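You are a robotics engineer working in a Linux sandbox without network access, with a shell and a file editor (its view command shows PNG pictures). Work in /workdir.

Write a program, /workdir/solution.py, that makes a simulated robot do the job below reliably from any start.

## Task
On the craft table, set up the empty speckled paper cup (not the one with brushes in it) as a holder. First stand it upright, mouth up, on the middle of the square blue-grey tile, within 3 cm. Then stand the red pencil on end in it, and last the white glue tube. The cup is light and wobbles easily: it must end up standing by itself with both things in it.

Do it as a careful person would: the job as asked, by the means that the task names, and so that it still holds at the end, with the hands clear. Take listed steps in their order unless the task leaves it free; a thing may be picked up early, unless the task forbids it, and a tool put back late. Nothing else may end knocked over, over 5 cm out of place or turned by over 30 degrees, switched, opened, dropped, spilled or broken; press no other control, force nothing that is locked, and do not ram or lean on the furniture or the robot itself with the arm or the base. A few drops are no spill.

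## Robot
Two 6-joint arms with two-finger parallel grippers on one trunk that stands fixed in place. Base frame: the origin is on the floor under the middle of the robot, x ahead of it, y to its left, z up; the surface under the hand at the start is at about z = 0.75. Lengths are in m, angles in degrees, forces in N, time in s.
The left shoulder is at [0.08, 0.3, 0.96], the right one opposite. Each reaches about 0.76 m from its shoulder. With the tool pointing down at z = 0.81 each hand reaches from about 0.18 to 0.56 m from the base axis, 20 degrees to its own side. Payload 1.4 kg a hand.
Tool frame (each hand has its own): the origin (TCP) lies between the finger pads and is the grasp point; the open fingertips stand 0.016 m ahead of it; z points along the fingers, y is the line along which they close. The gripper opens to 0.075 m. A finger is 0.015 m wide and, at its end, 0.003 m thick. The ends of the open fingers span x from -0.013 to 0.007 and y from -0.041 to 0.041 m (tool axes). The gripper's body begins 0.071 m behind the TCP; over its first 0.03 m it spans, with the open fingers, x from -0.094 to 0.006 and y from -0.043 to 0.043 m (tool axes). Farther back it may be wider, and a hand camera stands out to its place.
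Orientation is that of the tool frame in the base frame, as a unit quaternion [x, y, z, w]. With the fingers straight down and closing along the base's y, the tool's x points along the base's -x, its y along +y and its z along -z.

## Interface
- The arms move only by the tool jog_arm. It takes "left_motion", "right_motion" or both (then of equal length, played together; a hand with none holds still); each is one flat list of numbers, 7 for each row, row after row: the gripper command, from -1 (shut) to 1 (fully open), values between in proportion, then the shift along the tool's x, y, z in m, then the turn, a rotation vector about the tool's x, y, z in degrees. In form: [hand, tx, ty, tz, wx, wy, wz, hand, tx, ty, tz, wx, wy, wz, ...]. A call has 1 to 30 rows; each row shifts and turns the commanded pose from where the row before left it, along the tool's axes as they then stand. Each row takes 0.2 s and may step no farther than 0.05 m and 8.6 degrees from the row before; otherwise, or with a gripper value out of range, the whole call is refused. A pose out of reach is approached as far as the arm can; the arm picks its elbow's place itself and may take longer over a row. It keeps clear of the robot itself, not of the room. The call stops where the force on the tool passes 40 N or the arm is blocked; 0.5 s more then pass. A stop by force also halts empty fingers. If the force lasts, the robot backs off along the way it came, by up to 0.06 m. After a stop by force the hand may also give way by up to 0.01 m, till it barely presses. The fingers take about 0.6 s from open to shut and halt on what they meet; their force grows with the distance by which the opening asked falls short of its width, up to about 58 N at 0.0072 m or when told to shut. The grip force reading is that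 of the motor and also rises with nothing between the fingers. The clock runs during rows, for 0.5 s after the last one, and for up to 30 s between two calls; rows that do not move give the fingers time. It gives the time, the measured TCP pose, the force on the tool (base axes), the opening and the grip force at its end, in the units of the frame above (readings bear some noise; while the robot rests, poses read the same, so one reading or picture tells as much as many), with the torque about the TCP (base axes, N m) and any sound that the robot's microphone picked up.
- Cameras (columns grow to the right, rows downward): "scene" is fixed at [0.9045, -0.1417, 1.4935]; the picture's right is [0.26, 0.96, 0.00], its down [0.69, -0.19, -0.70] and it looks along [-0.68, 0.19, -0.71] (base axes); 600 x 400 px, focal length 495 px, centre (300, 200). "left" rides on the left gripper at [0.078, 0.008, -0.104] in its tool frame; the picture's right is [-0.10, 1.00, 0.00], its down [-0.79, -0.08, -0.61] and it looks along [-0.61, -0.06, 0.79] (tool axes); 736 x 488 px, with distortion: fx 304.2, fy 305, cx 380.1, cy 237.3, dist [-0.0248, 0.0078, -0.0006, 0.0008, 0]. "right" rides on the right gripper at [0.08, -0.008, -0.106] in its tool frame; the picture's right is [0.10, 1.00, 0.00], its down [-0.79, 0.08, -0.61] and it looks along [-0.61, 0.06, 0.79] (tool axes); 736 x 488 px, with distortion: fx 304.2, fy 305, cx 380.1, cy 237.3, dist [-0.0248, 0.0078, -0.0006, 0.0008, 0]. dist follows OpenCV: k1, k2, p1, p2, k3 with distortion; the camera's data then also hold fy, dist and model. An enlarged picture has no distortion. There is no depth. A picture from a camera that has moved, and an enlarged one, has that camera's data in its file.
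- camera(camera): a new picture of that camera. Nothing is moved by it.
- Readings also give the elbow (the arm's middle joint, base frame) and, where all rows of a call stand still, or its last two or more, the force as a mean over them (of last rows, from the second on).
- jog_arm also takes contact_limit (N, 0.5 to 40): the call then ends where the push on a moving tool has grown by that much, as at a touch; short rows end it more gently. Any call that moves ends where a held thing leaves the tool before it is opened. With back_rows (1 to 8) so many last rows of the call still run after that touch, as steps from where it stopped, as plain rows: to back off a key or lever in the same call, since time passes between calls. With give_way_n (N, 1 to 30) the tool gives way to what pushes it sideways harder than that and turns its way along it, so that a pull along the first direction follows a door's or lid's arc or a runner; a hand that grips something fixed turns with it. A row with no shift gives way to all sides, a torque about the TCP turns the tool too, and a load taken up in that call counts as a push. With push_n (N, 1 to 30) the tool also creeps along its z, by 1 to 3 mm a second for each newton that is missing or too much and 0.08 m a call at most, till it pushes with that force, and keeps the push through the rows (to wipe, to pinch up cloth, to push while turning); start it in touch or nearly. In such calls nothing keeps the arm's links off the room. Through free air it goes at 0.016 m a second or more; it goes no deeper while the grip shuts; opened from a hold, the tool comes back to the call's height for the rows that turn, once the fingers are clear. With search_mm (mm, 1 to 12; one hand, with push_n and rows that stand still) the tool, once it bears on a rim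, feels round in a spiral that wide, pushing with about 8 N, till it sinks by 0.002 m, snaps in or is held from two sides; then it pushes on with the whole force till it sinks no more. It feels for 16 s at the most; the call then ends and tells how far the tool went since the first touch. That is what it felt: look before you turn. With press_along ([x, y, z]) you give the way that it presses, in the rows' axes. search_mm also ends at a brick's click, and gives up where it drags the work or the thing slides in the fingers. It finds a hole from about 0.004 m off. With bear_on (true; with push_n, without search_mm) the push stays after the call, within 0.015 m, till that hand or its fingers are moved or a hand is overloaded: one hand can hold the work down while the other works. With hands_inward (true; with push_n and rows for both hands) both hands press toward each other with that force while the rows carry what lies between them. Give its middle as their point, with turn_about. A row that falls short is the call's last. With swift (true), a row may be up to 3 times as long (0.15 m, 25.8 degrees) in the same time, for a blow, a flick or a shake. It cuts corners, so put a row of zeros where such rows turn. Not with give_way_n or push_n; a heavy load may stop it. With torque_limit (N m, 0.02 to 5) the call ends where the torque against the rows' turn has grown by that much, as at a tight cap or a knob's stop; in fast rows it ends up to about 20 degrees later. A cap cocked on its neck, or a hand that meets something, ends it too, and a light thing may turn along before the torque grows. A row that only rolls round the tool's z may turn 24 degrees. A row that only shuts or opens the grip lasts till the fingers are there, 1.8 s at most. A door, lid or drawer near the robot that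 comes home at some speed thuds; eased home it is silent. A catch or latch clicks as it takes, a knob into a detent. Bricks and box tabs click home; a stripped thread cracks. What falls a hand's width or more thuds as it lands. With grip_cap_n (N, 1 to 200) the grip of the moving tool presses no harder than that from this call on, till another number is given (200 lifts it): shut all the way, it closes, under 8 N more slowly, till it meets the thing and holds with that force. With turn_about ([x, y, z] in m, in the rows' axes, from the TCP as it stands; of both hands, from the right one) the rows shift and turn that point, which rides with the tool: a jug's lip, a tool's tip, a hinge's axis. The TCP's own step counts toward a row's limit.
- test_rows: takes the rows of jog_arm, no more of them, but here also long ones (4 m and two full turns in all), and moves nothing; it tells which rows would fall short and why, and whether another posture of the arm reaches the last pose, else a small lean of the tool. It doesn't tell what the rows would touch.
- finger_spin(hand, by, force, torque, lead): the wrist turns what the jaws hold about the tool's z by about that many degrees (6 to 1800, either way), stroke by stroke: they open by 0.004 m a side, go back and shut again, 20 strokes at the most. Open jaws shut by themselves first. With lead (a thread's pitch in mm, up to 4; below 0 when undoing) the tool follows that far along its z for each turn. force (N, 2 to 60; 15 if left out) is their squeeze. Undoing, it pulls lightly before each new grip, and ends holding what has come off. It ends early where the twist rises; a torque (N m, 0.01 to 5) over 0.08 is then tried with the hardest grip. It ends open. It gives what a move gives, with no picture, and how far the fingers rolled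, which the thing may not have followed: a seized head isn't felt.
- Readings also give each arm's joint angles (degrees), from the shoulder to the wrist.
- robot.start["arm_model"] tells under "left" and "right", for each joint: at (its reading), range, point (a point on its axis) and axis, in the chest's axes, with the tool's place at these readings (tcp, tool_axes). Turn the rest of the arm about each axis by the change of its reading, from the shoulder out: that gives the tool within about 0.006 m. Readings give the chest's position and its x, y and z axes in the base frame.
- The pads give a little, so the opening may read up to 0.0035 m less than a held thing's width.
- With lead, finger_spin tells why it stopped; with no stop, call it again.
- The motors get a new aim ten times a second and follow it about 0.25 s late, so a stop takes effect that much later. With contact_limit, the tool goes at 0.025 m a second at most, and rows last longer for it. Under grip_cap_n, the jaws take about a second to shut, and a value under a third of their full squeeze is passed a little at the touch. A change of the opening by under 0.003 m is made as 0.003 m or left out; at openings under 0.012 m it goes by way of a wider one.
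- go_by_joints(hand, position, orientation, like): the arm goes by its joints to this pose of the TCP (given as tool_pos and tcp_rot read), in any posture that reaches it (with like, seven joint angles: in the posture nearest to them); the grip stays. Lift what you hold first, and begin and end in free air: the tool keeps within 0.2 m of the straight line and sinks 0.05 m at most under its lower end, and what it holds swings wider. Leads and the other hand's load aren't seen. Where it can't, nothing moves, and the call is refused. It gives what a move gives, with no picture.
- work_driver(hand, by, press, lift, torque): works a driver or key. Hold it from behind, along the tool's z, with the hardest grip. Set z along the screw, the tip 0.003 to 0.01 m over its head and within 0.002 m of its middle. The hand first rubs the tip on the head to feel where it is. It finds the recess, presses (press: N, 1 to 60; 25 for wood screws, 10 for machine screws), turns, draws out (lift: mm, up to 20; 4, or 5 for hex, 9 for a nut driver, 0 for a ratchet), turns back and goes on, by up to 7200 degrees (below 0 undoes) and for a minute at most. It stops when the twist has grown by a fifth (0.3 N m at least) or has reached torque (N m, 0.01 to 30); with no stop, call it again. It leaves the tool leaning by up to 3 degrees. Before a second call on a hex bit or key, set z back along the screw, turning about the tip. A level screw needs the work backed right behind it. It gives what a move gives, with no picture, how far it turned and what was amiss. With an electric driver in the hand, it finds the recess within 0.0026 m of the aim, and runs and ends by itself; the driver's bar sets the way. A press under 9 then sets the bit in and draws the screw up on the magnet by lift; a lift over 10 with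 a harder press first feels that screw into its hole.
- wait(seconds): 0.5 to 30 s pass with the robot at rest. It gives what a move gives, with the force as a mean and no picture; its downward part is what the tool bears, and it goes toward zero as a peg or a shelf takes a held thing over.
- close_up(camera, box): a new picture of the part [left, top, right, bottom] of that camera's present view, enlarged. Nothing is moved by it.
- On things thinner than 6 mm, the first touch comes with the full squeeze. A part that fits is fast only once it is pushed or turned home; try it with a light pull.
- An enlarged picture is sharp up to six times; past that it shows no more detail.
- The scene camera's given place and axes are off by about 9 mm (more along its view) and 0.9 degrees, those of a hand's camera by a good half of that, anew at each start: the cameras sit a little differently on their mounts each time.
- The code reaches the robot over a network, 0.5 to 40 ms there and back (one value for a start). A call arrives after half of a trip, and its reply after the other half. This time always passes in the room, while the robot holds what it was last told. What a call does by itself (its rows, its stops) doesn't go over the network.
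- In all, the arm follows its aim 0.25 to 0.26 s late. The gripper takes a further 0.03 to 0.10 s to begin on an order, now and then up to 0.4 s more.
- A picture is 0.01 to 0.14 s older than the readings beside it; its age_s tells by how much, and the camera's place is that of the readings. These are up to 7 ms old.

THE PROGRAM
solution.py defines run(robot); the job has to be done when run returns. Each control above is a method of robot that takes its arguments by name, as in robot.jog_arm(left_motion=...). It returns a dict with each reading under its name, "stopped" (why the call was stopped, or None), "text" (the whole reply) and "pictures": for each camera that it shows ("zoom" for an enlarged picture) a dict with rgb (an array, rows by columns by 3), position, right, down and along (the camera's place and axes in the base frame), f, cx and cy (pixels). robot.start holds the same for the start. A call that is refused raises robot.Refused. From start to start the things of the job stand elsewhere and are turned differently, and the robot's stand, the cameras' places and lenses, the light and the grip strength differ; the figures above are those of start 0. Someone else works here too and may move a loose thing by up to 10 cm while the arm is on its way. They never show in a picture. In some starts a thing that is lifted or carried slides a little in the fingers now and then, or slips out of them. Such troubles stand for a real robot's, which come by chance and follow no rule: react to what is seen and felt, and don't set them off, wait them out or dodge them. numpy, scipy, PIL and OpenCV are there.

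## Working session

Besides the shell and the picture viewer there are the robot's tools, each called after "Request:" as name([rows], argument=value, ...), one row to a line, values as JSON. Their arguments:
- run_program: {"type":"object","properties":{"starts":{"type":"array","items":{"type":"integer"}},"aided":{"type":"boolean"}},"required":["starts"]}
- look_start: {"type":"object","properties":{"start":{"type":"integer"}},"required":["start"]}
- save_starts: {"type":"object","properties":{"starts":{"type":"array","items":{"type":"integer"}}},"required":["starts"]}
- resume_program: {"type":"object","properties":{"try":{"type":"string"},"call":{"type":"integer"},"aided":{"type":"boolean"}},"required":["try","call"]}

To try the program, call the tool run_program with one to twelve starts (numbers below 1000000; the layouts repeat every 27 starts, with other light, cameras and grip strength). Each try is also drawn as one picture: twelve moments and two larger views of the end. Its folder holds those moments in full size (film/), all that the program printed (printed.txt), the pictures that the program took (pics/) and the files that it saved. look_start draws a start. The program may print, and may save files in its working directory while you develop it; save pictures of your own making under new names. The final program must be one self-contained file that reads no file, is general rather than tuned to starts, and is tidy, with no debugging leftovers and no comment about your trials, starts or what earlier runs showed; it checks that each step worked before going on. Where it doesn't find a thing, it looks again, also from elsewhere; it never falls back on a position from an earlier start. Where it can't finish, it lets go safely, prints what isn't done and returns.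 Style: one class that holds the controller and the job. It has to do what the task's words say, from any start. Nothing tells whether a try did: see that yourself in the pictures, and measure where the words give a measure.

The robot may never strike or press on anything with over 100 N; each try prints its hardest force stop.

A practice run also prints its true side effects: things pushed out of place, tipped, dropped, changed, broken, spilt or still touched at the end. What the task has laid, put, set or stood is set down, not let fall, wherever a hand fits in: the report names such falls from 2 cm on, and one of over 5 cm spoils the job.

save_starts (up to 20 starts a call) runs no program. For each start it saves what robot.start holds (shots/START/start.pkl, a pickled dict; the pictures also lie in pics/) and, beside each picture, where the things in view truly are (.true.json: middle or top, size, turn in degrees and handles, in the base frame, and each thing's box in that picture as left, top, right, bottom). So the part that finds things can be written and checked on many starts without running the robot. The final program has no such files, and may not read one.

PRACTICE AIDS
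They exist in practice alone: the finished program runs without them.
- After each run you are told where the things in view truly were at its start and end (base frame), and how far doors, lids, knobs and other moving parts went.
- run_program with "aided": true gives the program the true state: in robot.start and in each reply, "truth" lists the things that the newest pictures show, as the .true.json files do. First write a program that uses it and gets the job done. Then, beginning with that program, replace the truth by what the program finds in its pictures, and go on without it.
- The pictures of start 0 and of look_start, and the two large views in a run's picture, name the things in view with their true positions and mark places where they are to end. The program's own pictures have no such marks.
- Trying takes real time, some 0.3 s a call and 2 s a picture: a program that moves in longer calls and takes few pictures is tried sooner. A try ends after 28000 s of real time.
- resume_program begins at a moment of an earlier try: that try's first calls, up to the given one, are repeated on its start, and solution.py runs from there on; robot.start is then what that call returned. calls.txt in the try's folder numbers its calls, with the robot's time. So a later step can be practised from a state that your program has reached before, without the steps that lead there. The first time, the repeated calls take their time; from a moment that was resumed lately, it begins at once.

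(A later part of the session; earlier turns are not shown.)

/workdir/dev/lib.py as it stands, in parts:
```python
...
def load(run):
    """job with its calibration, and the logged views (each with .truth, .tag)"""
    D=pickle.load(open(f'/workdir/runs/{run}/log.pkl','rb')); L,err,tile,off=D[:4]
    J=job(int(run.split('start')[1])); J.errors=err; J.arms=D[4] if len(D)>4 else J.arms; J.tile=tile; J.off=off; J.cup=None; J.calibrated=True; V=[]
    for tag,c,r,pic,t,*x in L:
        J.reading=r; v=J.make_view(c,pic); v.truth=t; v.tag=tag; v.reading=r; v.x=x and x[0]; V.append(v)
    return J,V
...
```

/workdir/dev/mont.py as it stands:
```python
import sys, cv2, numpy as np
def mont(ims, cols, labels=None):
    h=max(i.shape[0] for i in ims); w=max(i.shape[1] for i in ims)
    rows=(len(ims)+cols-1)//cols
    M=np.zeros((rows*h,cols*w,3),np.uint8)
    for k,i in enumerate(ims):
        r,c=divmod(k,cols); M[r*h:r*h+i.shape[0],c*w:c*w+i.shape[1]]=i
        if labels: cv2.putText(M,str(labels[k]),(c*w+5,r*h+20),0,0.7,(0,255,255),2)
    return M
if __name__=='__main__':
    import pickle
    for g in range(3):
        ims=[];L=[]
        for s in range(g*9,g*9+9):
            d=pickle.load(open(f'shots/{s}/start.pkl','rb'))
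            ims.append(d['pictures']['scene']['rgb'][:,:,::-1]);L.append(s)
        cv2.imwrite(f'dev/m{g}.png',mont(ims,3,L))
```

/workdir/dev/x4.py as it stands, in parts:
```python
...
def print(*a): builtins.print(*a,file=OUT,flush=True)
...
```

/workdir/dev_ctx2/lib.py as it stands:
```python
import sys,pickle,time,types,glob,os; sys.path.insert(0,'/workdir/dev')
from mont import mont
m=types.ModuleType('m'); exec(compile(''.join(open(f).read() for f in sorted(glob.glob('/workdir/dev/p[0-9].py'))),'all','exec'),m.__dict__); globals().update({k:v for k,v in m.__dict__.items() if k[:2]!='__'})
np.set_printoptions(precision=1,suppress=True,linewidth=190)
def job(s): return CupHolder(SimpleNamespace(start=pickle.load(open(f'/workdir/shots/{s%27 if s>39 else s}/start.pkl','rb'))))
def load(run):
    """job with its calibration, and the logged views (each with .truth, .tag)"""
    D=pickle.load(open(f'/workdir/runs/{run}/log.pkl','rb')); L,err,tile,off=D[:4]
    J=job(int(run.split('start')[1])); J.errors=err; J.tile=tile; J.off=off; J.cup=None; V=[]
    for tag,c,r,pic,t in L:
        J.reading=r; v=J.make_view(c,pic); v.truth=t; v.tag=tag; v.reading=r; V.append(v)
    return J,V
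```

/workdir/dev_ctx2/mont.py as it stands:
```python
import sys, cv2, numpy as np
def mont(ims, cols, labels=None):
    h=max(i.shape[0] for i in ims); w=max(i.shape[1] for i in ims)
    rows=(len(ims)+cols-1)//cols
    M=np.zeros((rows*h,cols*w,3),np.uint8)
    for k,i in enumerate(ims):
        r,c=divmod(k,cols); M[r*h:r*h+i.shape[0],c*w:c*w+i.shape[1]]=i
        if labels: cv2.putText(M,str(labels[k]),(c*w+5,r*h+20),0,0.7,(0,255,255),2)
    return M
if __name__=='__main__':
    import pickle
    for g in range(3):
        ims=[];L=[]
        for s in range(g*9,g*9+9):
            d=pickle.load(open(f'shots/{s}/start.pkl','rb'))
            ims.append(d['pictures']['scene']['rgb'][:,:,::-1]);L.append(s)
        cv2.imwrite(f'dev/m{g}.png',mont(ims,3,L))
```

Request:
run_program(starts=[118,119,120,122,123,126,127,128,129,131], aided=false)

```text
start 118: the program ran to its end; ended at 466 s after 221 calls; force stops 0; side effects: none; picture: runs/017_start118/film.png
truly, at the start (base frame, m): paper cup middle [0.602, -0.032, 0.806], turned -90.0 degrees; work tile top [0.37, 0.027, 0.756], turned -57.0 degrees; pencil middle [0.533, 0.128, 0.754], turned 105.0 degrees; glue tube middle [0.441, -0.197, 0.756], turned -86.0 degrees; unpainted bear middle [0.351, 0.28, 0.754], turned -110.0 degrees; unpainted heart middle [0.449, 0.316, 0.754], turned -125.0 degrees; bear key charm middle [0.446, -0.267, 0.754], turned -90.0 degrees; yellow swivel ring middle [0.455, -0.317, 0.752], turned to -0.0 degrees (shut -100.0, open 100.0); unpainted heart middle [0.434, 0.25, 0.754], turned -80.0 degrees; clay cat charm middle [0.46, -0.34, 0.757], turned -90.0 degrees; acrylic clay roller middle [0.41, 0.393, 0.762], turned -87.0 degrees; unpainted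 bear middle [0.371, 0.21, 0.754], turned -75.0 degrees; mobile phone middle [0.377, -0.399, 0.755], turned -83.0 degrees; clay star bead middle [0.462, -0.216, 0.754], turned -91.0 degrees; glue cap middle [0.492, -0.194, 0.759], turned -86.0 degrees; case snap tab middle [0.57, -0.252, 0.817], turned to -0.0 degrees (shut 0.0, open 25.0)
truly, at the end (base frame, m): paper cup middle [0.376, 0.027, 0.812], turned -98.0 degrees; pencil middle [0.382, 0.002, 0.844], turned 97.0 degrees; glue tube middle [0.376, 0.035, 0.812], turned -56.0 degrees; unpainted bear middle [0.351, 0.28, 0.754], turned -110.0 degrees; bear key charm middle [0.446, -0.267, 0.754], turned -90.0 degrees; yellow swivel ring middle [0.455, -0.317, 0.752], turned to -0.0 degrees (shut -100.0, open 100.0); clay cat charm middle [0.46, -0.34, 0.757], turned -90.0 degrees; unpainted heart middle [0.449, 0.316, 0.754], turned -125.0 degrees; unpainted heart middle [0.434, 0.25, 0.754], turned -80.0 degrees; acrylic clay roller middle [0.41, 0.393, 0.762], turned -87.0 degrees; unpainted bear middle [0.371, 0.21, 0.754], turned -75.0 degrees; mobile phone middle [0.377, -0.399, 0.755], turned -83.0 degrees; clay star bead middle [0.462, -0.216, 0.754], turned -91.0 degrees; case snap tab middle [0.57, -0.252, 0.817], turned to -0.0 degrees (shut 0.0, open 25.0); star key clasp middle [0.461, -0.152, 0.752], turned -90.0 degrees; blue clasp gate middle [0.455, -0.147, 0.752], turned to -0.0 degrees (shut 0.0, open 28.0)
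truly, parts that move: yellow swivel ring turns from -100 (shut) to 100 (open) degrees: -0 at the start, -0 to -0 on the way, -0 at the end; case snap tab turns from 0 (shut) to 25 (open) degrees: -0 at the start, -0 to -0 on the way, -0 at the end; blue clasp gate turns from 0 (shut) to 28 (open) degrees: -0 at the start, -0 to -0 on the way, -0 at the end; blue swivel ring turns from 0 (shut) to 360 (open) degrees: -0 at the start, -0 to -0 on the way, -0 at the end; case lid turns from 0 (shut) to 136 (open) degrees: 136.2 at the start, 136.2 to 136.2 on the way, 136.2 at the end; pliers handle turns from 0 (shut) to 34 (open) degrees: -0 at the start, -0 to -0 on the way, -0 at the end; box flap turns from 178 (shut) to 0 (open) degrees: -0 at the start, -0 to -0 on the way, -0 at the end; chain link turns from -100 (shut) to 100 (open) degrees: -0.1 at the start, -0.1 to -0.1 on the way, -0.1 at the end

start 119: the program ran to its end; ended at 513 s after 242 calls; force stops 0; side effects: none; picture: runs/017_start119/film.png
truly, at the start (base frame, m): paper cup middle [0.602, 0.018, 0.806], turned -90.0 degrees; work tile top [0.382, 0.008, 0.756], turned -100.0 degrees; pencil middle [0.549, 0.186, 0.754], turned 5.0 degrees; glue tube middle [0.441, -0.147, 0.756], turned -86.0 degrees; unpainted heart middle [0.434, 0.3, 0.754], turned -80.0 degrees; mobile phone middle [0.377, -0.349, 0.755], turned -83.0 degrees; unpainted bear middle [0.371, 0.26, 0.754], turned -75.0 degrees; clay cat charm middle [0.46, -0.29, 0.757], turned -90.0 degrees; unpainted bear middle [0.351, 0.33, 0.754], turned -110.0 degrees; yellow swivel ring middle [0.455, -0.267, 0.752], turned to -0.0 degrees (shut -100.0, open 100.0); unpainted heart middle [0.449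, 0.366, 0.754], turned -125.0 degrees; bear key charm middle [0.446, -0.217, 0.754], turned -90.0 degrees; acrylic clay roller middle [0.41, 0.443, 0.762], turned -87.0 degrees; clay star bead middle [0.462, -0.166, 0.754], turned -91.0 degrees; case snap tab middle [0.57, -0.202, 0.817], turned to -0.0 degrees (shut 0.0, open 25.0); findings case middle [0.566, -0.289, 0.758], turned -15.0 degrees
truly, at the end (base frame, m): paper cup middle [0.389, 0.005, 0.812], turned -104.0 degrees; work tile top [0.382, 0.008, 0.756], turned -100.0 degrees; pencil middle [0.411, -0.012, 0.846], turned 139.0 degrees; glue tube middle [0.397, 0.012, 0.814], turned -52.0 degrees; mobile phone middle [0.377, -0.349, 0.755], turned -83.0 degrees; unpainted bear middle [0.371, 0.26, 0.754], turned -75.0 degrees; unpainted bear middle [0.351, 0.33, 0.754], turned -110.0 degrees; unpainted heart middle [0.434, 0.3, 0.754], turned -80.0 degrees; clay cat charm middle [0.46, -0.29, 0.757], turned -90.0 degrees; yellow swivel ring middle [0.455, -0.267, 0.752], turned to -0.0 degrees (shut -100.0, open 100.0); unpainted heart middle [0.449, 0.366, 0.754], turned -125.0 degrees; bear key charm middle [0.446, -0.217, 0.754], turned -90.0 degrees; acrylic clay roller middle [0.41, 0.443, 0.762], turned -87.0 degrees; clay star bead middle [0.462, -0.166, 0.754], turned -91.0 degrees; case snap tab middle [0.57, -0.202, 0.817], turned to -0.0 degrees (shut 0.0, open 25.0); findings case middle [0.566, -0.289, 0.758], turned -15.0 degrees
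truly, parts that move: yellow swivel ring turns from -100 (shut) to 100 (open) degrees: -0 at the start, -0 to -0 on the way, -0 at the end; case snap tab turns from 0 (shut) to 25 (open) degrees: -0 at the start, -0 to -0 on the way, -0 at the end; blue clasp gate turns from 0 (shut) to 28 (open) degrees: -0 at the start, -0 to -0 on the way, -0 at the end; blue swivel ring turns from 0 (shut) to 360 (open) degrees: -0 at the start, -0 to -0 on the way, -0 at the end; case lid turns from 0 (shut) to 136 (open) degrees: 136.2 at the start, 136.2 to 136.2 on the way, 136.2 at the end; box flap turns from 178 (shut) to 0 (open) degrees: -0 at the start, -0 to -0 on the way, -0 at the end; pliers handle turns from 0 (shut) to 34 (open) degrees: -0 at the start, -0 to -0 on the way, -0 at the end; pink clasp gate turns from 0 (shut) to 28 (open) degrees: -0 at the start, -0 to -0 on the way, -0 at the end

start 120: the program ran to its end; ended at 553 s after 276 calls; force stops 0; side effects: none; picture: runs/017_start120/film.png
truly, at the start (base frame, m): paper cup middle [0.602, 0.018, 0.806], turned -90.0 degrees; work tile top [0.42, 0.0, 0.756], turned -90.0 degrees; pencil middle [0.461, 0.178, 0.754], turned 161.0 degrees; glue tube middle [0.441, -0.147, 0.756], turned -86.0 degrees; unpainted heart middle [0.434, 0.3, 0.754], turned -80.0 degrees; mobile phone middle [0.377, -0.349, 0.755], turned -83.0 degrees; unpainted bear middle [0.371, 0.26, 0.754], turned -75.0 degrees; clay cat charm middle [0.46, -0.29, 0.757], turned -90.0 degrees; unpainted bear middle [0.351, 0.33, 0.754], turned -110.0 degrees; yellow swivel ring middle [0.455, -0.267, 0.752], turned to -0.0 degrees (shut -100.0, open 100.0); phone side button middle [0.412, -0.384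, 0.755], slid to -0.0 (shut 0.0, open 0.001); unpainted heart middle [0.449, 0.366, 0.754], turned -125.0 degrees; bear key charm middle [0.446, -0.217, 0.754], turned -90.0 degrees; acrylic clay roller middle [0.41, 0.443, 0.762], turned -87.0 degrees; clay star bead middle [0.462, -0.166, 0.754], turned -91.0 degrees; case snap tab middle [0.57, -0.202, 0.817], turned to -0.0 degrees (shut 0.0, open 25.0)
truly, at the end (base frame, m): paper cup middle [0.425, -0.002, 0.812], turned -97.0 degrees; work tile top [0.42, 0.0, 0.756], turned -90.0 degrees; pencil middle [0.447, -0.019, 0.845], turned 145.0 degrees; glue tube middle [0.427, 0.001, 0.811], turned -52.0 degrees; unpainted bear middle [0.351, 0.33, 0.754], turned -110.0 degrees; unpainted bear middle [0.371, 0.26, 0.754], turned -75.0 degrees; mobile phone middle [0.377, -0.349, 0.755], turned -83.0 degrees; unpainted heart middle [0.434, 0.3, 0.754], turned -80.0 degrees; clay cat charm middle [0.46, -0.29, 0.757], turned -90.0 degrees; yellow swivel ring middle [0.455, -0.267, 0.752], turned to -0.0 degrees (shut -100.0, open 100.0); unpainted heart middle [0.449, 0.366, 0.754], turned -125.0 degrees; bear key charm middle [0.446, -0.217, 0.754], turned -90.0 degrees; acrylic clay roller middle [0.41, 0.443, 0.762], turned -87.0 degrees; clay star bead middle [0.462, -0.166, 0.754], turned -91.0 degrees; case snap tab middle [0.57, -0.202, 0.817], turned to -0.0 degrees (shut 0.0, open 25.0); findings case middle [0.566, -0.289, 0.758], turned -15.0 degrees
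truly, parts that move: yellow swivel ring turns from -100 (shut) to 100 (open) degrees: -0 at the start, -0 to -0 on the way, -0 at the end; phone side button slides from 0 (shut) to 1 (open) mm: -0 at the start, -0 to -0 on the way, -0 at the end; case snap tab turns from 0 (shut) to 25 (open) degrees: -0 at the start, -0 to -0 on the way, -0 at the end; blue clasp gate turns from 0 (shut) to 28 (open) degrees: -0 at the start, -0 to -0 on the way, -0 at the end; blue swivel ring turns from 0 (shut) to 360 (open) degrees: -0 at the start, -0 to -0 on the way, -0 at the end; case lid turns from 0 (shut) to 136 (open) degrees: 136.2 at the start, 136.2 to 136.2 on the way, 136.2 at the end; box flap turns from 178 (shut) to 0 (open) degrees: -0 at the start, -0 to -0 on the way, -0 at the end; pliers handle turns from 0 (shut) to 34 (open) degrees: -0 at the start, -0 to -0 on the way, -0 at the end

start 122: the program ran to its end; ended at 452 s after 209 calls; force stops 0; side effects: none; picture: runs/017_start122/film.png
truly, at the start (base frame, m): paper cup middle [0.602, 0.068, 0.806], turned -90.0 degrees; work tile top [0.375, 0.043, 0.756], turned 1.0 degrees; pencil middle [0.377, 0.214, 0.754], turned -6.0 degrees; glue tube middle [0.441, -0.097, 0.756], turned -86.0 degrees; mobile phone middle [0.377, -0.299, 0.755], turned -83.0 degrees; unpainted bear middle [0.371, 0.31, 0.754], turned -75.0 degrees; phone side button middle [0.412, -0.334, 0.755], slid to -0.0 (shut 0.0, open 0.001); unpainted heart middle [0.434, 0.35, 0.754], turned -80.0 degrees; clay cat charm middle [0.46, -0.24, 0.757], turned -90.0 degrees; unpainted bear middle [0.351, 0.38, 0.754], turned -110.0 degrees; yellow swivel ring middle [0.455, -0.217, 0.752],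 turned to -0.0 degrees (shut -100.0, open 100.0); unpainted heart middle [0.449, 0.416, 0.754], turned -125.0 degrees; bear key charm middle [0.446, -0.167, 0.754], turned -90.0 degrees; star key clasp middle [0.4, -0.449, 0.752], turned -90.0 degrees; pink clasp gate middle [0.393, -0.458, 0.752], turned to -0.0 degrees (shut 0.0, open 28.0); pink swivel ring middle [0.412, -0.472, 0.752], turned to -0.0 degrees (shut 0.0, open 360.0)
truly, at the end (base frame, m): paper cup middle [0.38, 0.043, 0.812], turned -113.0 degrees; work tile top [0.375, 0.043, 0.756], turned 1.0 degrees; pencil middle [0.401, 0.026, 0.845], turned -44.0 degrees; glue tube middle [0.383, 0.044, 0.811], turned -59.0 degrees; mobile phone middle [0.377, -0.299, 0.755], turned -83.0 degrees; unpainted bear middle [0.371, 0.31, 0.754], turned -75.0 degrees; phone side button middle [0.412, -0.334, 0.755], slid to -0.0 (shut 0.0, open 0.001); unpainted heart middle [0.434, 0.35, 0.754], turned -80.0 degrees; clay cat charm middle [0.46, -0.24, 0.757], turned -90.0 degrees; unpainted bear middle [0.351, 0.38, 0.754], turned -110.0 degrees; yellow swivel ring middle [0.455, -0.217, 0.752], turned to -0.0 degrees (shut -100.0, open 100.0); unpainted heart middle [0.449, 0.416, 0.754], turned -125.0 degrees; bear key charm middle [0.446, -0.167, 0.754], turned -90.0 degrees; star key clasp middle [0.4, -0.449, 0.752], turned -90.0 degrees; pink clasp gate middle [0.393, -0.458, 0.752], turned to -0.0 degrees (shut 0.0, open 28.0); glue cap middle [0.405, 0.057, 0.854], turned -59.0 degrees
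truly, parts that move: phone side button slides from 0 (shut) to 1 (open) mm: -0 at the start, -0 to -0 on the way, -0 at the end; yellow swivel ring turns from -100 (shut) to 100 (open) degrees: -0 at the start, -0 to -0 on the way, -0 at the end; pink clasp gate turns from 0 (shut) to 28 (open) degrees: -0 at the start, -0 to -0 on the way, -0 at the end; pink swivel ring turns from 0 (shut) to 360 (open) degrees: -0 at the start, -0 to -0 on the way, -0 at the end; blue clasp gate turns from 0 (shut) to 28 (open) degrees: -0 at the start, -0 to -0 on the way, -0 at the end; blue swivel ring turns from 0 (shut) to 360 (open) degrees: -0 at the start, -0 to -0 on the way, -0 at the end; case snap tab turns from 0 (shut) to 25 (open) degrees: -0 at the start, -0 to -0 on the way, -0 at the end; case lid turns from 0 (shut) to 136 (open) degrees: 136.2 at the start, 136.2 to 136.2 on the way, 136.2 at the end

start 123: the program ran to its end; ended at 540 s after 270 calls; force stops 0; side effects: none; picture: runs/017_start123/film.png
truly, at the start (base frame, m): paper cup middle [0.652, 0.018, 0.806], turned -90.0 degrees; work tile top [0.427, 0.014, 0.756], turned 2.0 degrees; pencil middle [0.539, 0.144, 0.754], turned 12.0 degrees; glue tube middle [0.491, -0.147, 0.756], turned -86.0 degrees; unpainted bear middle [0.401, 0.33, 0.754], turned -110.0 degrees; unpainted bear middle [0.421, 0.26, 0.754], turned -75.0 degrees; mobile phone middle [0.427, -0.349, 0.755], turned -83.0 degrees; unpainted heart middle [0.484, 0.3, 0.754], turned -80.0 degrees; clay cat charm middle [0.51, -0.29, 0.757], turned -90.0 degrees; yellow swivel ring middle [0.505, -0.267, 0.752], turned to -0.0 degrees (shut -100.0, open 100.0); unpainted heart middle [0.499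, 0.366, 0.754], turned -125.0 degrees; bear key charm middle [0.496, -0.217, 0.754], turned -90.0 degrees; acrylic clay roller middle [0.46, 0.443, 0.762], turned -87.0 degrees; clay star bead middle [0.512, -0.166, 0.754], turned -91.0 degrees; star key clasp middle [0.45, -0.499, 0.752], turned -90.0 degrees; glue cap middle [0.542, -0.144, 0.759], turned -86.0 degrees
truly, at the end (base frame, m): paper cup middle [0.428, 0.011, 0.812], turned -113.0 degrees; work tile top [0.427, 0.014, 0.756], turned 2.0 degrees; pencil middle [0.448, -0.007, 0.845], turned 146.0 degrees; glue tube middle [0.432, 0.015, 0.811], turned -78.0 degrees; unpainted bear middle [0.401, 0.33, 0.754], turned -110.0 degrees; unpainted bear middle [0.421, 0.26, 0.754], turned -75.0 degrees; mobile phone middle [0.427, -0.349, 0.755], turned -83.0 degrees; unpainted heart middle [0.484, 0.3, 0.754], turned -80.0 degrees; clay cat charm middle [0.51, -0.29, 0.757], turned -90.0 degrees; yellow swivel ring middle [0.505, -0.267, 0.752], turned to -0.0 degrees (shut -100.0, open 100.0); bear key charm middle [0.496, -0.217, 0.754], turned -90.0 degrees; unpainted heart middle [0.499, 0.366, 0.754], turned -125.0 degrees; acrylic clay roller middle [0.46, 0.443, 0.762], turned -87.0 degrees; clay star bead middle [0.512, -0.166, 0.754], turned -91.0 degrees; case snap tab middle [0.62, -0.202, 0.817], turned to -0.0 degrees (shut 0.0, open 25.0); star key clasp middle [0.45, -0.499, 0.752], turned -90.0 degrees
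truly, parts that move: yellow swivel ring turns from -100 (shut) to 100 (open) degrees: -0 at the start, -0 to -0 on the way, -0 at the end; blue clasp gate turns from 0 (shut) to 28 (open) degrees: -0 at the start, -0 to -0 on the way, -0 at the end; blue swivel ring turns from 0 (shut) to 360 (open) degrees: -0 at the start, -0 to -0 on the way, -0 at the end; case snap tab turns from 0 (shut) to 25 (open) degrees: -0 at the start, -0 to -0 on the way, -0 at the end; case lid turns from 0 (shut) to 136 (open) degrees: 136.2 at the start, 136.2 to 136.2 on the way, 136.2 at the end; box flap turns from 178 (shut) to 0 (open) degrees: -0 at the start, -0 to -0 on the way, -0 at the end; pliers handle turns from 0 (shut) to 34 (open) degrees: -0 at the start, -0 to -0 on the way, -0 at the end; pink clasp gate turns from 0 (shut) to 28 (open) degrees: -0 at the start, -0 to -0 on the way, -0 at the end

start 126: the program ran to its end; ended at 538 s after 259 calls; force stops 0; side effects: none; picture: runs/017_start126/film.png
truly, at the start (base frame, m): paper cup middle [0.552, 0.018, 0.806], turned -90.0 degrees; work tile top [0.347, 0.013, 0.756], turned -3.0 degrees; pencil middle [0.522, 0.23, 0.754], turned 17.0 degrees; glue tube middle [0.391, -0.147, 0.756], turned -86.0 degrees; clay cat charm middle [0.41, -0.29, 0.757], turned -90.0 degrees; unpainted heart middle [0.384, 0.3, 0.754], turned -80.0 degrees; yellow swivel ring middle [0.405, -0.267, 0.752], turned to -0.0 degrees (shut -100.0, open 100.0); unpainted heart middle [0.399, 0.366, 0.754], turned -125.0 degrees; bear key charm middle [0.396, -0.217, 0.754], turned -90.0 degrees; mobile phone middle [0.327, -0.349, 0.755], turned -83.0 degrees; unpainted bear middle [0.321,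 0.26, 0.754], turned -75.0 degrees; phone side button middle [0.362, -0.384, 0.755], slid to -0.0 (shut 0.0, open 0.001); unpainted bear middle [0.301, 0.33, 0.754], turned -110.0 degrees; case snap tab middle [0.52, -0.202, 0.817], turned to -0.0 degrees (shut 0.0, open 25.0); findings case middle [0.516, -0.289, 0.758], turned -15.0 degrees; case lid middle [0.533, -0.226, 0.786], turned to 136.2 degrees (shut 0.0, open 136.0)
truly, at the end (base frame, m): paper cup middle [0.349, 0.013, 0.812], turned -114.0 degrees; work tile top [0.347, 0.013, 0.756], turned -3.0 degrees; pencil middle [0.368, -0.008, 0.846], turned -43.0 degrees; glue tube middle [0.352, 0.016, 0.811], turned -64.0 degrees; clay cat charm middle [0.41, -0.29, 0.757], turned -90.0 degrees; yellow swivel ring middle [0.405, -0.267, 0.752], turned to -0.0 degrees (shut -100.0, open 100.0); unpainted heart middle [0.384, 0.3, 0.754], turned -80.0 degrees; bear key charm middle [0.396, -0.217, 0.754], turned -90.0 degrees; mobile phone middle [0.327, -0.349, 0.755], turned -83.0 degrees; unpainted bear middle [0.321, 0.26, 0.754], turned -75.0 degrees; case snap tab middle [0.52, -0.202, 0.817], turned to -0.0 degrees (shut 0.0, open 25.0); unpainted heart middle [0.399, 0.366, 0.754], turned -125.0 degrees; phone side button middle [0.362, -0.384, 0.755], slid to -0.0 (shut 0.0, open 0.001); unpainted bear middle [0.301, 0.33, 0.754], turned -110.0 degrees; case lid middle [0.533, -0.226, 0.786], turned to 136.2 degrees (shut 0.0, open 136.0); findings case middle [0.516, -0.289, 0.758], turned -15.0 degrees
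truly, parts that move: yellow swivel ring turns from -100 (shut) to 100 (open) degrees: -0 at the start, -0 to -0 on the way, -0 at the end; phone side button slides from 0 (shut) to 1 (open) mm: -0 at the start, -0 to -0 on the way, -0 at the end; case snap tab turns from 0 (shut) to 25 (open) degrees: -0 at the start, -0 to -0 on the way, -0 at the end; case lid turns from 0 (shut) to 136 (open) degrees: 136.2 at the start, 136.2 to 136.2 on the way, 136.2 at the end; blue clasp gate turns from 0 (shut) to 28 (open) degrees: -0 at the start, -0 to -0 on the way, -0 at the end; blue swivel ring turns from 0 (shut) to 360 (open) degrees: -0 at the start, -0 to -0 on the way, -0 at the end; pliers handle turns from 0 (shut) to 34 (open) degrees: -0 at the start, -0 to -0 on the way, -0 at the end; chain link turns from -100 (shut) to 100 (open) degrees: 0.1 at the start, 0.1 to 0.1 on the way, 0.1 at the end

start 127: the program ran to its end; ended at 484 s after 246 calls; force stops 23, the hardest at 40 N; side effects: none; picture: runs/017_start127/film.png
truly, at the start (base frame, m): paper cup middle [0.652, 0.018, 0.806], turned -90.0 degrees; work tile top [0.47, 0.0, 0.756], turned -90.0 degrees; pencil middle [0.559, 0.249, 0.754], turned -89.0 degrees; glue tube middle [0.491, -0.147, 0.756], turned -86.0 degrees; unpainted bear middle [0.401, 0.33, 0.754], turned -110.0 degrees; unpainted bear middle [0.421, 0.26, 0.754], turned -75.0 degrees; mobile phone middle [0.427, -0.349, 0.755], turned -83.0 degrees; unpainted heart middle [0.484, 0.3, 0.754], turned -80.0 degrees; clay cat charm middle [0.51, -0.29, 0.757], turned -90.0 degrees; yellow swivel ring middle [0.505, -0.267, 0.752], turned to -0.0 degrees (shut -100.0, open 100.0); unpainted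 heart middle [0.499, 0.366, 0.754], turned -125.0 degrees; bear key charm middle [0.496, -0.217, 0.754], turned -90.0 degrees; acrylic clay roller middle [0.46, 0.443, 0.762], turned -87.0 degrees; star key clasp middle [0.45, -0.499, 0.752], turned -90.0 degrees; glue cap middle [0.542, -0.144, 0.759], turned -86.0 degrees; pink clasp gate middle [0.443, -0.508, 0.752], turned to -0.0 degrees (shut 0.0, open 28.0)
truly, at the end (base frame, m): paper cup middle [0.473, -0.004, 0.812], turned -96.0 degrees; work tile top [0.47, 0.0, 0.756], turned -90.0 degrees; pencil middle [0.494, -0.021, 0.845], turned -34.0 degrees; glue tube middle [0.435, -0.162, 0.756], turned -75.0 degrees; star key clasp middle [0.511, -0.102, 0.752], turned -90.0 degrees; clay star bead middle [0.512, -0.166, 0.754], turned -91.0 degrees; blue swivel ring middle [0.517, -0.09, 0.752], turned to -0.0 degrees (shut 0.0, open 360.0); glue cap middle [0.484, -0.149, 0.759], turned -75.0 degrees; blue clasp gate middle [0.505, -0.097, 0.752], turned to -0.0 degrees (shut 0.0, open 28.0); crumpled tissue middle [0.593, -0.089, 0.757]; case snap tab middle [0.62, -0.202, 0.817], turned to -0.0 degrees (shut 0.0, open 25.0); pliers handle middle [0.604, -0.109, 0.754], turned to -0.0 degrees (shut 0.0, open 34.0); bear key charm middle [0.496, -0.217, 0.754], turned -90.0 degrees; chain link middle [0.514, -0.226, 0.753], turned to 0.0 degrees (shut -100.0, open 100.0); jewellery pliers middle [0.621, -0.076, 0.754], turned -90.0 degrees; chain link middle [0.516, -0.231, 0.752], turned to -0.0 degrees (shut -100.0, open 100.0)
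truly, parts that move: yellow swivel ring turns from -100 (shut) to 100 (open) degrees: -0 at the start, -0 to -0 on the way, -0 at the end; pink clasp gate turns from 0 (shut) to 28 (open) degrees: -0 at the start, -0 to -0 on the way, -0 at the end; blue clasp gate turns from 0 (shut) to 28 (open) degrees: -0 at the start, -0 to -0 on the way, -0 at the end; blue swivel ring turns from 0 (shut) to 360 (open) degrees: -0 at the start, -0 to -0 on the way, -0 at the end; case snap tab turns from 0 (shut) to 25 (open) degrees: -0 at the start, -0 to -0 on the way, -0 at the end; pliers handle turns from 0 (shut) to 34 (open) degrees: -0 at the start, -0 to -0 on the way, -0 at the end; case lid turns from 0 (shut) to 136 (open) degrees: 136.2 at the start, 136.2 to 136.2 on the way, 136.2 at the end; box flap turns from 178 (shut) to 0 (open) degrees: -0 at the start, -0 to -0 on the way, -0 at the end

start 128: the program ran to its end; ended at 639 s after 307 calls; force stops 0; side effects: none; picture: runs/017_start128/film.png
truly, at the start (base frame, m): paper cup middle [0.602, 0.068, 0.806], turned -90.0 degrees; work tile top [0.408, 0.058, 0.756], turned 85.0 degrees; pencil middle [0.471, 0.214, 0.754], turned -2.0 degrees; glue tube middle [0.441, -0.097, 0.756], turned -86.0 degrees; mobile phone middle [0.377, -0.299, 0.755], turned -83.0 degrees; phone side button middle [0.412, -0.334, 0.755], slid to -0.0 (shut 0.0, open 0.001); unpainted bear middle [0.371, 0.31, 0.754], turned -75.0 degrees; unpainted heart middle [0.434, 0.35, 0.754], turned -80.0 degrees; clay cat charm middle [0.46, -0.24, 0.757], turned -90.0 degrees; unpainted bear middle [0.351, 0.38, 0.754], turned -110.0 degrees; yellow swivel ring middle [0.455, -0.217, 0.752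], turned to -0.0 degrees (shut -100.0, open 100.0); unpainted heart middle [0.449, 0.416, 0.754], turned -125.0 degrees; bear key charm middle [0.446, -0.167, 0.754], turned -90.0 degrees; star key clasp middle [0.4, -0.449, 0.752], turned -90.0 degrees; pink clasp gate middle [0.393, -0.458, 0.752], turned to -0.0 degrees (shut 0.0, open 28.0); pink swivel ring middle [0.412, -0.472, 0.752], turned to -0.0 degrees (shut 0.0, open 360.0)
truly, at the end (base frame, m): paper cup middle [0.418, 0.06, 0.812], turned -101.0 degrees; pencil middle [0.44, 0.045, 0.845], turned -44.0 degrees; glue tube middle [0.418, 0.065, 0.811], turned -33.0 degrees; unpainted bear middle [0.371, 0.31, 0.754], turned -75.0 degrees; mobile phone middle [0.377, -0.299, 0.755], turned -83.0 degrees; phone side button middle [0.412, -0.334, 0.755], slid to -0.0 (shut 0.0, open 0.001); unpainted heart middle [0.434, 0.35, 0.754], turned -80.0 degrees; unpainted bear middle [0.351, 0.38, 0.754], turned -110.0 degrees; clay cat charm middle [0.46, -0.24, 0.757], turned -90.0 degrees; yellow swivel ring middle [0.455, -0.217, 0.752], turned to -0.0 degrees (shut -100.0, open 100.0); unpainted heart middle [0.449, 0.416, 0.754], turned -125.0 degrees; glue cap middle [0.431, 0.086, 0.854], turned -33.0 degrees; bear key charm middle [0.446, -0.167, 0.754], turned -90.0 degrees; star key clasp middle [0.4, -0.449, 0.752], turned -90.0 degrees; pink clasp gate middle [0.393, -0.458, 0.752], turned to -0.0 degrees (shut 0.0, open 28.0); pink swivel ring middle [0.412, -0.472, 0.752], turned to -0.0 degrees (shut 0.0, open 360.0)
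truly, parts that move: phone side button slides from 0 (shut) to 1 (open) mm: -0 at the start, -0 to -0 on the way, -0 at the end; yellow swivel ring turns from -100 (shut) to 100 (open) degrees: -0 at the start, -0 to -0 on the way, -0 at the end; pink clasp gate turns from 0 (shut) to 28 (open) degrees: -0 at the start, -0 to -0 on the way, -0 at the end; pink swivel ring turns from 0 (shut) to 360 (open) degrees: -0 at the start, -0 to -0 on the way, -0 at the end; blue clasp gate turns from 0 (shut) to 28 (open) degrees: -0 at the start, -0 to -0 on the way, -0 at the end; blue swivel ring turns from 0 (shut) to 360 (open) degrees: -0 at the start, -0 to -0 on the way, -0 at the end; case snap tab turns from 0 (shut) to 25 (open) degrees: -0 at the start, -0 to -0 on the way, -0 at the end; case lid turns from 0 (shut) to 136 (open) degrees: 136.2 at the start, 136.2 to 136.2 on the way, 136.2 at the end

start 129: the program ran to its end; ended at 429 s after 213 calls; force stops 0; side effects: none; picture: runs/017_start129/film.png
truly, at the start (base frame, m): paper cup middle [0.652, 0.018, 0.806], turned -90.0 degrees; work tile top [0.429, 0.043, 0.756], turned -159.0 degrees; pencil middle [0.498, 0.182, 0.754], turned 163.0 degrees; glue tube middle [0.491, -0.147, 0.756], turned -86.0 degrees; unpainted bear middle [0.401, 0.33, 0.754], turned -110.0 degrees; unpainted bear middle [0.421, 0.26, 0.754], turned -75.0 degrees; mobile phone middle [0.427, -0.349, 0.755], turned -83.0 degrees; unpainted heart middle [0.484, 0.3, 0.754], turned -80.0 degrees; clay cat charm middle [0.51, -0.29, 0.757], turned -90.0 degrees; yellow swivel ring middle [0.505, -0.267, 0.752], turned to -0.0 degrees (shut -100.0, open 100.0); unpainted heart middle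 [0.499, 0.366, 0.754], turned -125.0 degrees; bear key charm middle [0.496, -0.217, 0.754], turned -90.0 degrees; acrylic clay roller middle [0.46, 0.443, 0.762], turned -87.0 degrees; clay star bead middle [0.512, -0.166, 0.754], turned -91.0 degrees; star key clasp middle [0.45, -0.499, 0.752], turned -90.0 degrees; glue cap middle [0.542, -0.144, 0.759], turned -86.0 degrees
truly, at the end (base frame, m): paper cup middle [0.435, 0.043, 0.812], turned -96.0 degrees; work tile top [0.429, 0.043, 0.756], turned -159.0 degrees; pencil middle [0.458, 0.027, 0.845], turned 135.0 degrees; glue tube middle [0.437, 0.047, 0.811], turned -46.0 degrees; unpainted bear middle [0.401, 0.33, 0.754], turned -110.0 degrees; unpainted bear middle [0.421, 0.26, 0.754], turned -75.0 degrees; mobile phone middle [0.427, -0.349, 0.755], turned -83.0 degrees; unpainted heart middle [0.484, 0.3, 0.754], turned -80.0 degrees; clay cat charm middle [0.51, -0.29, 0.757], turned -90.0 degrees; unpainted heart middle [0.499, 0.366, 0.754], turned -125.0 degrees; yellow swivel ring middle [0.505, -0.267, 0.752], turned to -0.0 degrees (shut -100.0, open 100.0); bear key charm middle [0.496, -0.217, 0.754], turned -90.0 degrees; acrylic clay roller middle [0.46, 0.443, 0.762], turned -87.0 degrees; glue cap middle [0.455, 0.065, 0.854], turned -46.0 degrees; clay star bead middle [0.512, -0.166, 0.754], turned -91.0 degrees; star key clasp middle [0.45, -0.499, 0.752], turned -90.0 degrees
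truly, parts that move: yellow swivel ring turns from -100 (shut) to 100 (open) degrees: -0 at the start, -0 to -0 on the way, -0 at the end; blue clasp gate turns from 0 (shut) to 28 (open) degrees: -0 at the start, -0 to -0 on the way, -0 at the end; blue swivel ring turns from 0 (shut) to 360 (open) degrees: -0 at the start, -0 to -0 on the way, -0 at the end; case lid turns from 0 (shut) to 136 (open) degrees: 136.2 at the start, 136.2 to 136.2 on the way, 136.2 at the end; case snap tab turns from 0 (shut) to 25 (open) degrees: -0 at the start, -0 to -0 on the way, -0 at the end; pliers handle turns from 0 (shut) to 34 (open) degrees: -0 at the start, -0 to -0 on the way, -0 at the end; box flap turns from 178 (shut) to 0 (open) degrees: -0 at the start, -0 to -0 on the way, -0 at the end; chain link turns from -100 (shut) to 100 (open) degrees: 0 at the start, 0 to 0 on the way, 0 at the end

start 131: the program ran to its end; ended at 516 s after 247 calls; force stops 0; side effects: none; picture: runs/017_start131/film.png
truly, at the start (base frame, m): paper cup middle [0.602, -0.032, 0.806], turned -90.0 degrees; work tile top [0.42, -0.05, 0.756], turned -90.0 degrees; pencil middle [0.524, 0.173, 0.754], turned -27.0 degrees; glue tube middle [0.441, -0.197, 0.756], turned -86.0 degrees; unpainted bear middle [0.351, 0.28, 0.754], turned -110.0 degrees; bear key charm middle [0.446, -0.267, 0.754], turned -90.0 degrees; unpainted heart middle [0.449, 0.316, 0.754], turned -125.0 degrees; yellow swivel ring middle [0.455, -0.317, 0.752], turned to -0.0 degrees (shut -100.0, open 100.0); clay cat charm middle [0.46, -0.34, 0.757], turned -90.0 degrees; unpainted heart middle [0.434, 0.25, 0.754], turned -80.0 degrees; acrylic clay roller middle [0.41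, 0.393, 0.762], turned -87.0 degrees; mobile phone middle [0.377, -0.399, 0.755], turned -83.0 degrees; unpainted bear middle [0.371, 0.21, 0.754], turned -75.0 degrees; clay star bead middle [0.462, -0.216, 0.754], turned -91.0 degrees; glue cap middle [0.492, -0.194, 0.759], turned -86.0 degrees; case snap tab middle [0.57, -0.252, 0.817], turned to -0.0 degrees (shut 0.0, open 25.0)
truly, at the end (base frame, m): paper cup middle [0.424, -0.05, 0.812], turned -103.0 degrees; work tile top [0.42, -0.05, 0.756], turned -90.0 degrees; pencil middle [0.444, -0.069, 0.845], turned 140.0 degrees; glue tube middle [0.427, -0.048, 0.811], turned -71.0 degrees; unpainted bear middle [0.351, 0.28, 0.754], turned -110.0 degrees; bear key charm middle [0.446, -0.267, 0.754], turned -90.0 degrees; unpainted heart middle [0.434, 0.25, 0.754], turned -80.0 degrees; yellow swivel ring middle [0.455, -0.317, 0.752], turned to -0.0 degrees (shut -100.0, open 100.0); clay cat charm middle [0.46, -0.34, 0.757], turned -90.0 degrees; unpainted heart middle [0.449, 0.316, 0.754], turned -125.0 degrees; unpainted bear middle [0.371, 0.21, 0.754], turned -75.0 degrees; acrylic clay roller middle [0.41, 0.393, 0.762], turned -87.0 degrees; mobile phone middle [0.377, -0.399, 0.755], turned -83.0 degrees; clay star bead middle [0.462, -0.216, 0.754], turned -91.0 degrees; case snap tab middle [0.57, -0.252, 0.817], turned to -0.0 degrees (shut 0.0, open 25.0); star key clasp middle [0.461, -0.152, 0.752], turned -90.0 degrees
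truly, parts that move: yellow swivel ring turns from -100 (shut) to 100 (open) degrees: -0 at the start, -0 to -0 on the way, -0 at the end; case snap tab turns from 0 (shut) to 25 (open) degrees: -0 at the start, -0 to -0 on the way, -0 at the end; blue clasp gate turns from 0 (shut) to 28 (open) degrees: -0 at the start, -0 to -0 on the way, -0 at the end; blue swivel ring turns from 0 (shut) to 360 (open) degrees: -0 at the start, -0 to -0 on the way, -0 at the end; case lid turns from 0 (shut) to 136 (open) degrees: 136.2 at the start, 136.2 to 136.2 on the way, 136.2 at the end; box flap turns from 178 (shut) to 0 (open) degrees: -0 at the start, -0 to -0 on the way, -0 at the end; pliers handle turns from 0 (shut) to 34 (open) degrees: -0 at the start, -0 to -0 on the way, -0 at the end; chain link turns from -100 (shut) to 100 (open) degrees: -0.1 at the start, -0.1 to -0.1 on the way, -0.1 at the end
```

```bash
cd /workdir; cut -c1-330 runs/017_start127/out.txt | tail -32 | head -20; echo; grep -n -m1 -B14 -A10 "stopped" runs/017_start127/trace.txt | cut -c1-330
```

```text
 plan r 15.0 [-11.   0.  48.] [100.   0.   0.] [ 434. -164.  756.] 15.0
 again glu 0.61 [-2.  1.  0.]
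 again glu 0.64 [-0. -1.  0.]
 took 0.0198 
 low
52 found glu 0.60 [ 438 -163  756]  
 plan r 7.1 [-10.   0.  91.] [ 96.   0. -28.]
Trouble: the right arm did not get where it was sent (stopped in row 23 (right hand): the force on the tool passed its limit at 40 N (the readings are from after the stop); the commanded pose is now the measured one).
Could not clear the hands away: the right arm did not get where it was sent (stopped in row 3 (right hand): the force on the tool passed its limit at 40 N (the readings are from after the stop); the commanded pose is now the measured one).
Trouble: the right arm did not get where it was sent (stopped in row 3 (right hand): the force on the tool passed its limit at 40 N (the readings are from after the stop); the commanded pose is now the measured one).
Could not clear the hands away: the right arm did not get where it was sent (stopped in row 3 (right hand): the force on the tool passed its limit at 40 N (the readings are from after the stop); the commanded pose is now the measured one).
Trouble: the right arm did not get where it was sent (stopped in row 3 (right hand): the force on the tool passed its limit at 40 N (the readings are from after the stop); the commanded pose is now the measured one).
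Could not clear the hands away: the right arm did not get where it was sent (stopped in row 3 (right hand): the force on the tool passed its limit at 40 N (the readings are from after the stop); the commanded pose is now the measured one).
Trouble: the right arm did not get where it was sent (stopped in row 3 (right hand): the force on the tool passed its limit at 40 N (the readings are from after the stop); the commanded pose is now the measured one).
Could not clear the hands away: the right arm did not get where it was sent (stopped in row 3 (right hand): the force on the tool passed its limit at 40 N (the readings are from after the stop); the commanded pose is now the measured one).
Trouble: the right arm did not get where it was sent (stopped in row 4 (right hand): the force on the tool passed its limit at 40 N (the readings are from after the stop); the commanded pose is now the measured one).
Could not clear the hands away: the right arm did not get where it was sent (stopped in row 4 (right hand): the force on the tool passed its limit at 40 N (the readings are from after the stop); the commanded pose is now the measured one).
Trouble: the right arm did not get where it was sent (stopped in row 3 (right hand): the force on the tool passed its limit at 40 N (the readings are from after the stop); the commanded pose is now the measured one).
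Could not clear the hands away: the right arm did not get where it was sent (stopped in row 4 (right hand): the force on the tool passed its limit at 40 N (the readings are from after the stop); the commanded pose is now the measured one).
Trouble: the right arm did not get where it was sent (stopped in row 4 (right hand): the force on the tool passed its limit at 40 N (the readings are from after the stop); the commanded pose is now the measured one).

120-158 38 find 326.4 r 6 [ 465 -158  972] 0.0142 [-1.9, -1.1, -0.3]     
121-159 38 find 327.1 r 1 [ 466 -155  965] 0.0142 [1.0, 0.0, 0.9]     
122-160 38 wait 328.1 [-0.1  0.   0.   0.   0.   0. ] [0.  0.1 0.  0.  0.  0. ] [2.4, -1.2, -0.2]
123-162 39 find 335.6 r 29 [ 470 -153  942] 0.0142 [-2.8, -0.9, -1.5]     
124-163 39 wait 336.6 [0. 0. 0. 0. 0. 0.] [ 0.   0.   0.   0.   0.  -0.1] [2.4, -1.0, -0.7]
125-165 40 pre 342.9 r 17 [ 482 -147  815] 0.0342 [0.7, -0.7, 2.4]     
126-166 40 wait 343.9 [0. 0. 0. 0. 0. 0.] [0. 0. 0. 0. 0. 0.] [1.3, -0.1, 0.0]
127-168 41 pre 345.4 r 3 [ 477 -149  795] 0.0342 [0.4, -0.3, 2.0]     
128-169 41 wait 346.4 [0. 0. 0. 0. 0. 0.] [0. 0. 0. 0. 0. 0.] [1.9, 0.0, 0.5]
129-171 42 pre 347.9 r 3 [ 479 -148  779] 0.0342 [-0.2, -0.3, 1.1]     
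130-172 42 pre 349.2 r 4 [ 478 -149  769] 0.0342 [-1.6, -1.1, 4.1]     
131-173 42 pre 350.7 r 5 [ 478 -149  768] 0.0341 [-2.6, -1.5, 5.8]     
132-174 42 pre 352.7 r 3 [ 479 -148  769] 0.0197 [0.6, -0.6, 6.3]     
133-175 42 pre 354.2 r 5 [ 471 -151  775] 0.0197 [0.0, -0.4, -2.7]     
134:176 42 pre 356.5 r 4 [ 480 -148  799] 0.0 [0.4, 0.5, 0.5]    stopped in row 4 (right hand): the held thing left the tool; the commanded pose is now the measured one 
135-177 42 pre 357.8 r 3 [ 480 -148  799] 0.034 [-0.2, 1.1, 0.0]     
136-178 42 pre 361.4 r 15 [ 388 -304  945] 0.034 [2.7, 1.7, 0.0]     
137-180 43 find 365.1 l 15 [ 417   44 1012] 0.0138 [-1.4, 1.5, -0.4]     
138-181 43 wait 366.2 [ 0.   0.   0.   0.   0.  -0.1] [0. 0. 0. 0. 0. 0.] [-1.6, 2.3, -0.9]
139-183 44 find 374.4 l 29 [423  37 992] 0.0138 [-0.9, -0.7, 0.5]     
140-184 44 wait 375.5 [0. 0. 0. 0. 0. 0.] [0. 0. 0. 0. 0. 0.] [-0.4, -0.3, 1.0]
141-186 45 stock 381.4 l 17 [379 304 939] 0.0138 [4.2, -1.3, 1.5]     
142-187 45 stock 385.8 r 19 [ 448  -20 1018] 0.014 [1.9, -0.1, 0.4]     
143-188 45 wait 386.8 [0. 0. 0. 0. 0. 0.] [0. 0. 0. 0. 0. 0.] [3.2, -0.5, 0.2]
144-190 46 find 394.4 r 10 [ 461 -149  960] 0.014 [6.9, 4.3, 2.0]     
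```

View /workdir/runs/017_start127/film.png

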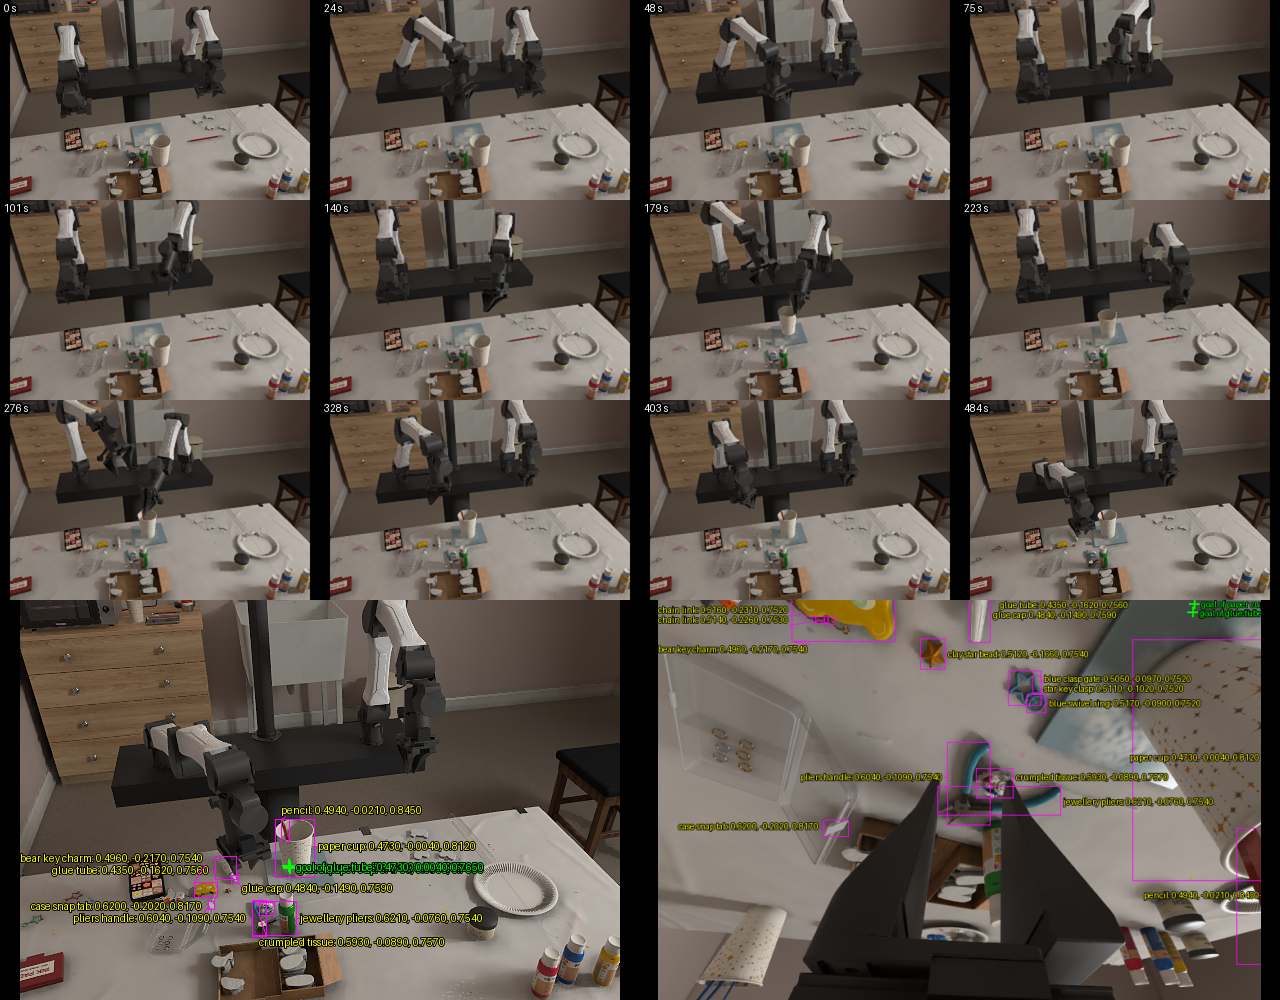

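```bash
cd /workdir; grep -n -m3 -B7 -A3 "passed its" runs/017_start127/trace.txt | cut -c1-130 | head -40; tail -5 runs/017_start127/trace.txt | cut -c1-130; tail -3 runs/017_start127/calls.txt | cut -c1-400;  grep -n -B3 -A2 -m1 "passed" runs/017_start127/calls.txt | cut -c1-600; cd dev; python - <<'EOF'
from lib import *
J,V=load('017_start127')
for v in V[-3:]: print(v.tag,v.camera,v.reading['right_joint angles'],v.reading['right_elbow'])
print(J.robot.start['arm_model']['right']['range'])
print(J.arms['right'].points)
EOF
```

```text
165-215 50 held 434.6 r 2 [ 423 -165  819] 0.0338 [6.0, 2.9, -1.4]     
166-216 50 find 439.4 r 21 [ 407 -175  962] 0.014 [0.0, 0.3, -2.2]     
167-217 50 wait 440.5 [0. 0. 0. 0. 0. 0.] [ 0.  -0.1  0.   0.   0.   0. ] [1.6, -0.5, 1.2]
168-219 51 find 447.8 r 28 [ 413 -169  954] 0.014 [4.2, 0.9, 1.8]     
169-220 51 find 448.5 r 1 [ 412 -173  944] 0.014 [-3.6, 0.1, 0.1]     
170-221 51 wait 449.5 [-0.1  0.   0.   0.   0.   0. ] [ 0.   0.   0.1 -0.2  0.   0. ] [1.8, 0.1, -0.7]
171-222 51 wait 450.5 [0. 0. 0. 0. 0. 0.] [0. 0. 0. 0. 0. 0.] [2.0, 0.4, 0.1]
172:224 52 pre 456.7 r 30 [ 589 -116  882] 0.034 [-7.1, -3.9, -2.6]    stopped in row 23 (right hand): the force on the tool passe
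173:225 52 pre 457.7 r 29 [ 577 -120  861] 0.034 [5.1, 2.4, -1.2]    stopped in row 3 (right hand): the force on the tool passed i
174:226 52 pre 458.8 r 30 [ 564 -125  841] 0.034 [7.7, 2.2, -1.5]    stopped in row 3 (right hand): the force on the tool passed i
175-227 52 pre 460.0 r 30 [ 556 -128  836] 0.034 [-6.8, -2.3, -1.5]    stopped in row 3 (right hand): the force on the tool passed
176-228 52 pre 461.2 r 30 [ 557 -126  830] 0.034 [5.4, 1.1, -0.9]    stopped in row 3 (right hand): the force on the tool passed i
177-229 52 pre 462.3 r 30 [ 558 -127  826] 0.034 [10.0, 3.4, -1.0]    stopped in row 3 (right hand): the force on the tool passed 
242 52 pre 478.4 r 30 [ 548 -130  824] 0.034 [-4.4, -1.5, -5.1]    stopped in row 4 (right hand): the force on the tool passed its
243 52 pre 480.0 r 30 [ 559 -126  867] 0.034 [12.2, 4.6, 1.6]    stopped in row 6 (right hand): the force on the tool passed its l
244 52 pre 481.3 r 30 [ 562 -125  864] 0.034 [3.2, 0.8, -2.0]    stopped in row 4 (right hand): the force on the tool passed its l
245 52 pre 482.4 r 30 [ 560 -127  856] 0.034 [5.3, 2.8, -1.2]    stopped in row 3 (right hand): the force on the tool passed its l
246 52 pre 483.7 r 30 [ 563 -126  859] 0.034 [8.9, 2.7, 0.3]    stopped in row 4 (right hand): the force on the tool passed its li
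244 481.3 s jog_arm
245 482.4 s jog_arm
246 483.7 s jog_arm
pre glue tube right [20.4, 49.2, 0.0, 76.1, 44.4, 91.1, 14.1] [0.2661, -0.2231, 1.133]
find glue tube right [27.1, 15.4, 0.0, 90.3, 60.1, 90.9, -48.3] [0.1403, -0.259, 1.214]
find glue tube right [15.5, 16.5, 0.0, 93.2, 55.9, 89.2, 49.7] [0.151, -0.275, 1.2128]
[[-148.0, 173.0], [-88.0, 118.0], [0.0, 0.0], [2.0, 175.0], [-88.0, 88.0], [2.0, 178.0], [-118.0, 118.0]]
[[ 0.1 -0.3  0.9]
 [ 0.1 -0.3  1. ]
 [ 0.2 -0.3  1.2]
 [ 0.4 -0.3  1.1]
 [ 0.5 -0.3  1. ]
 [ 0.4 -0.3  1. ]]
```

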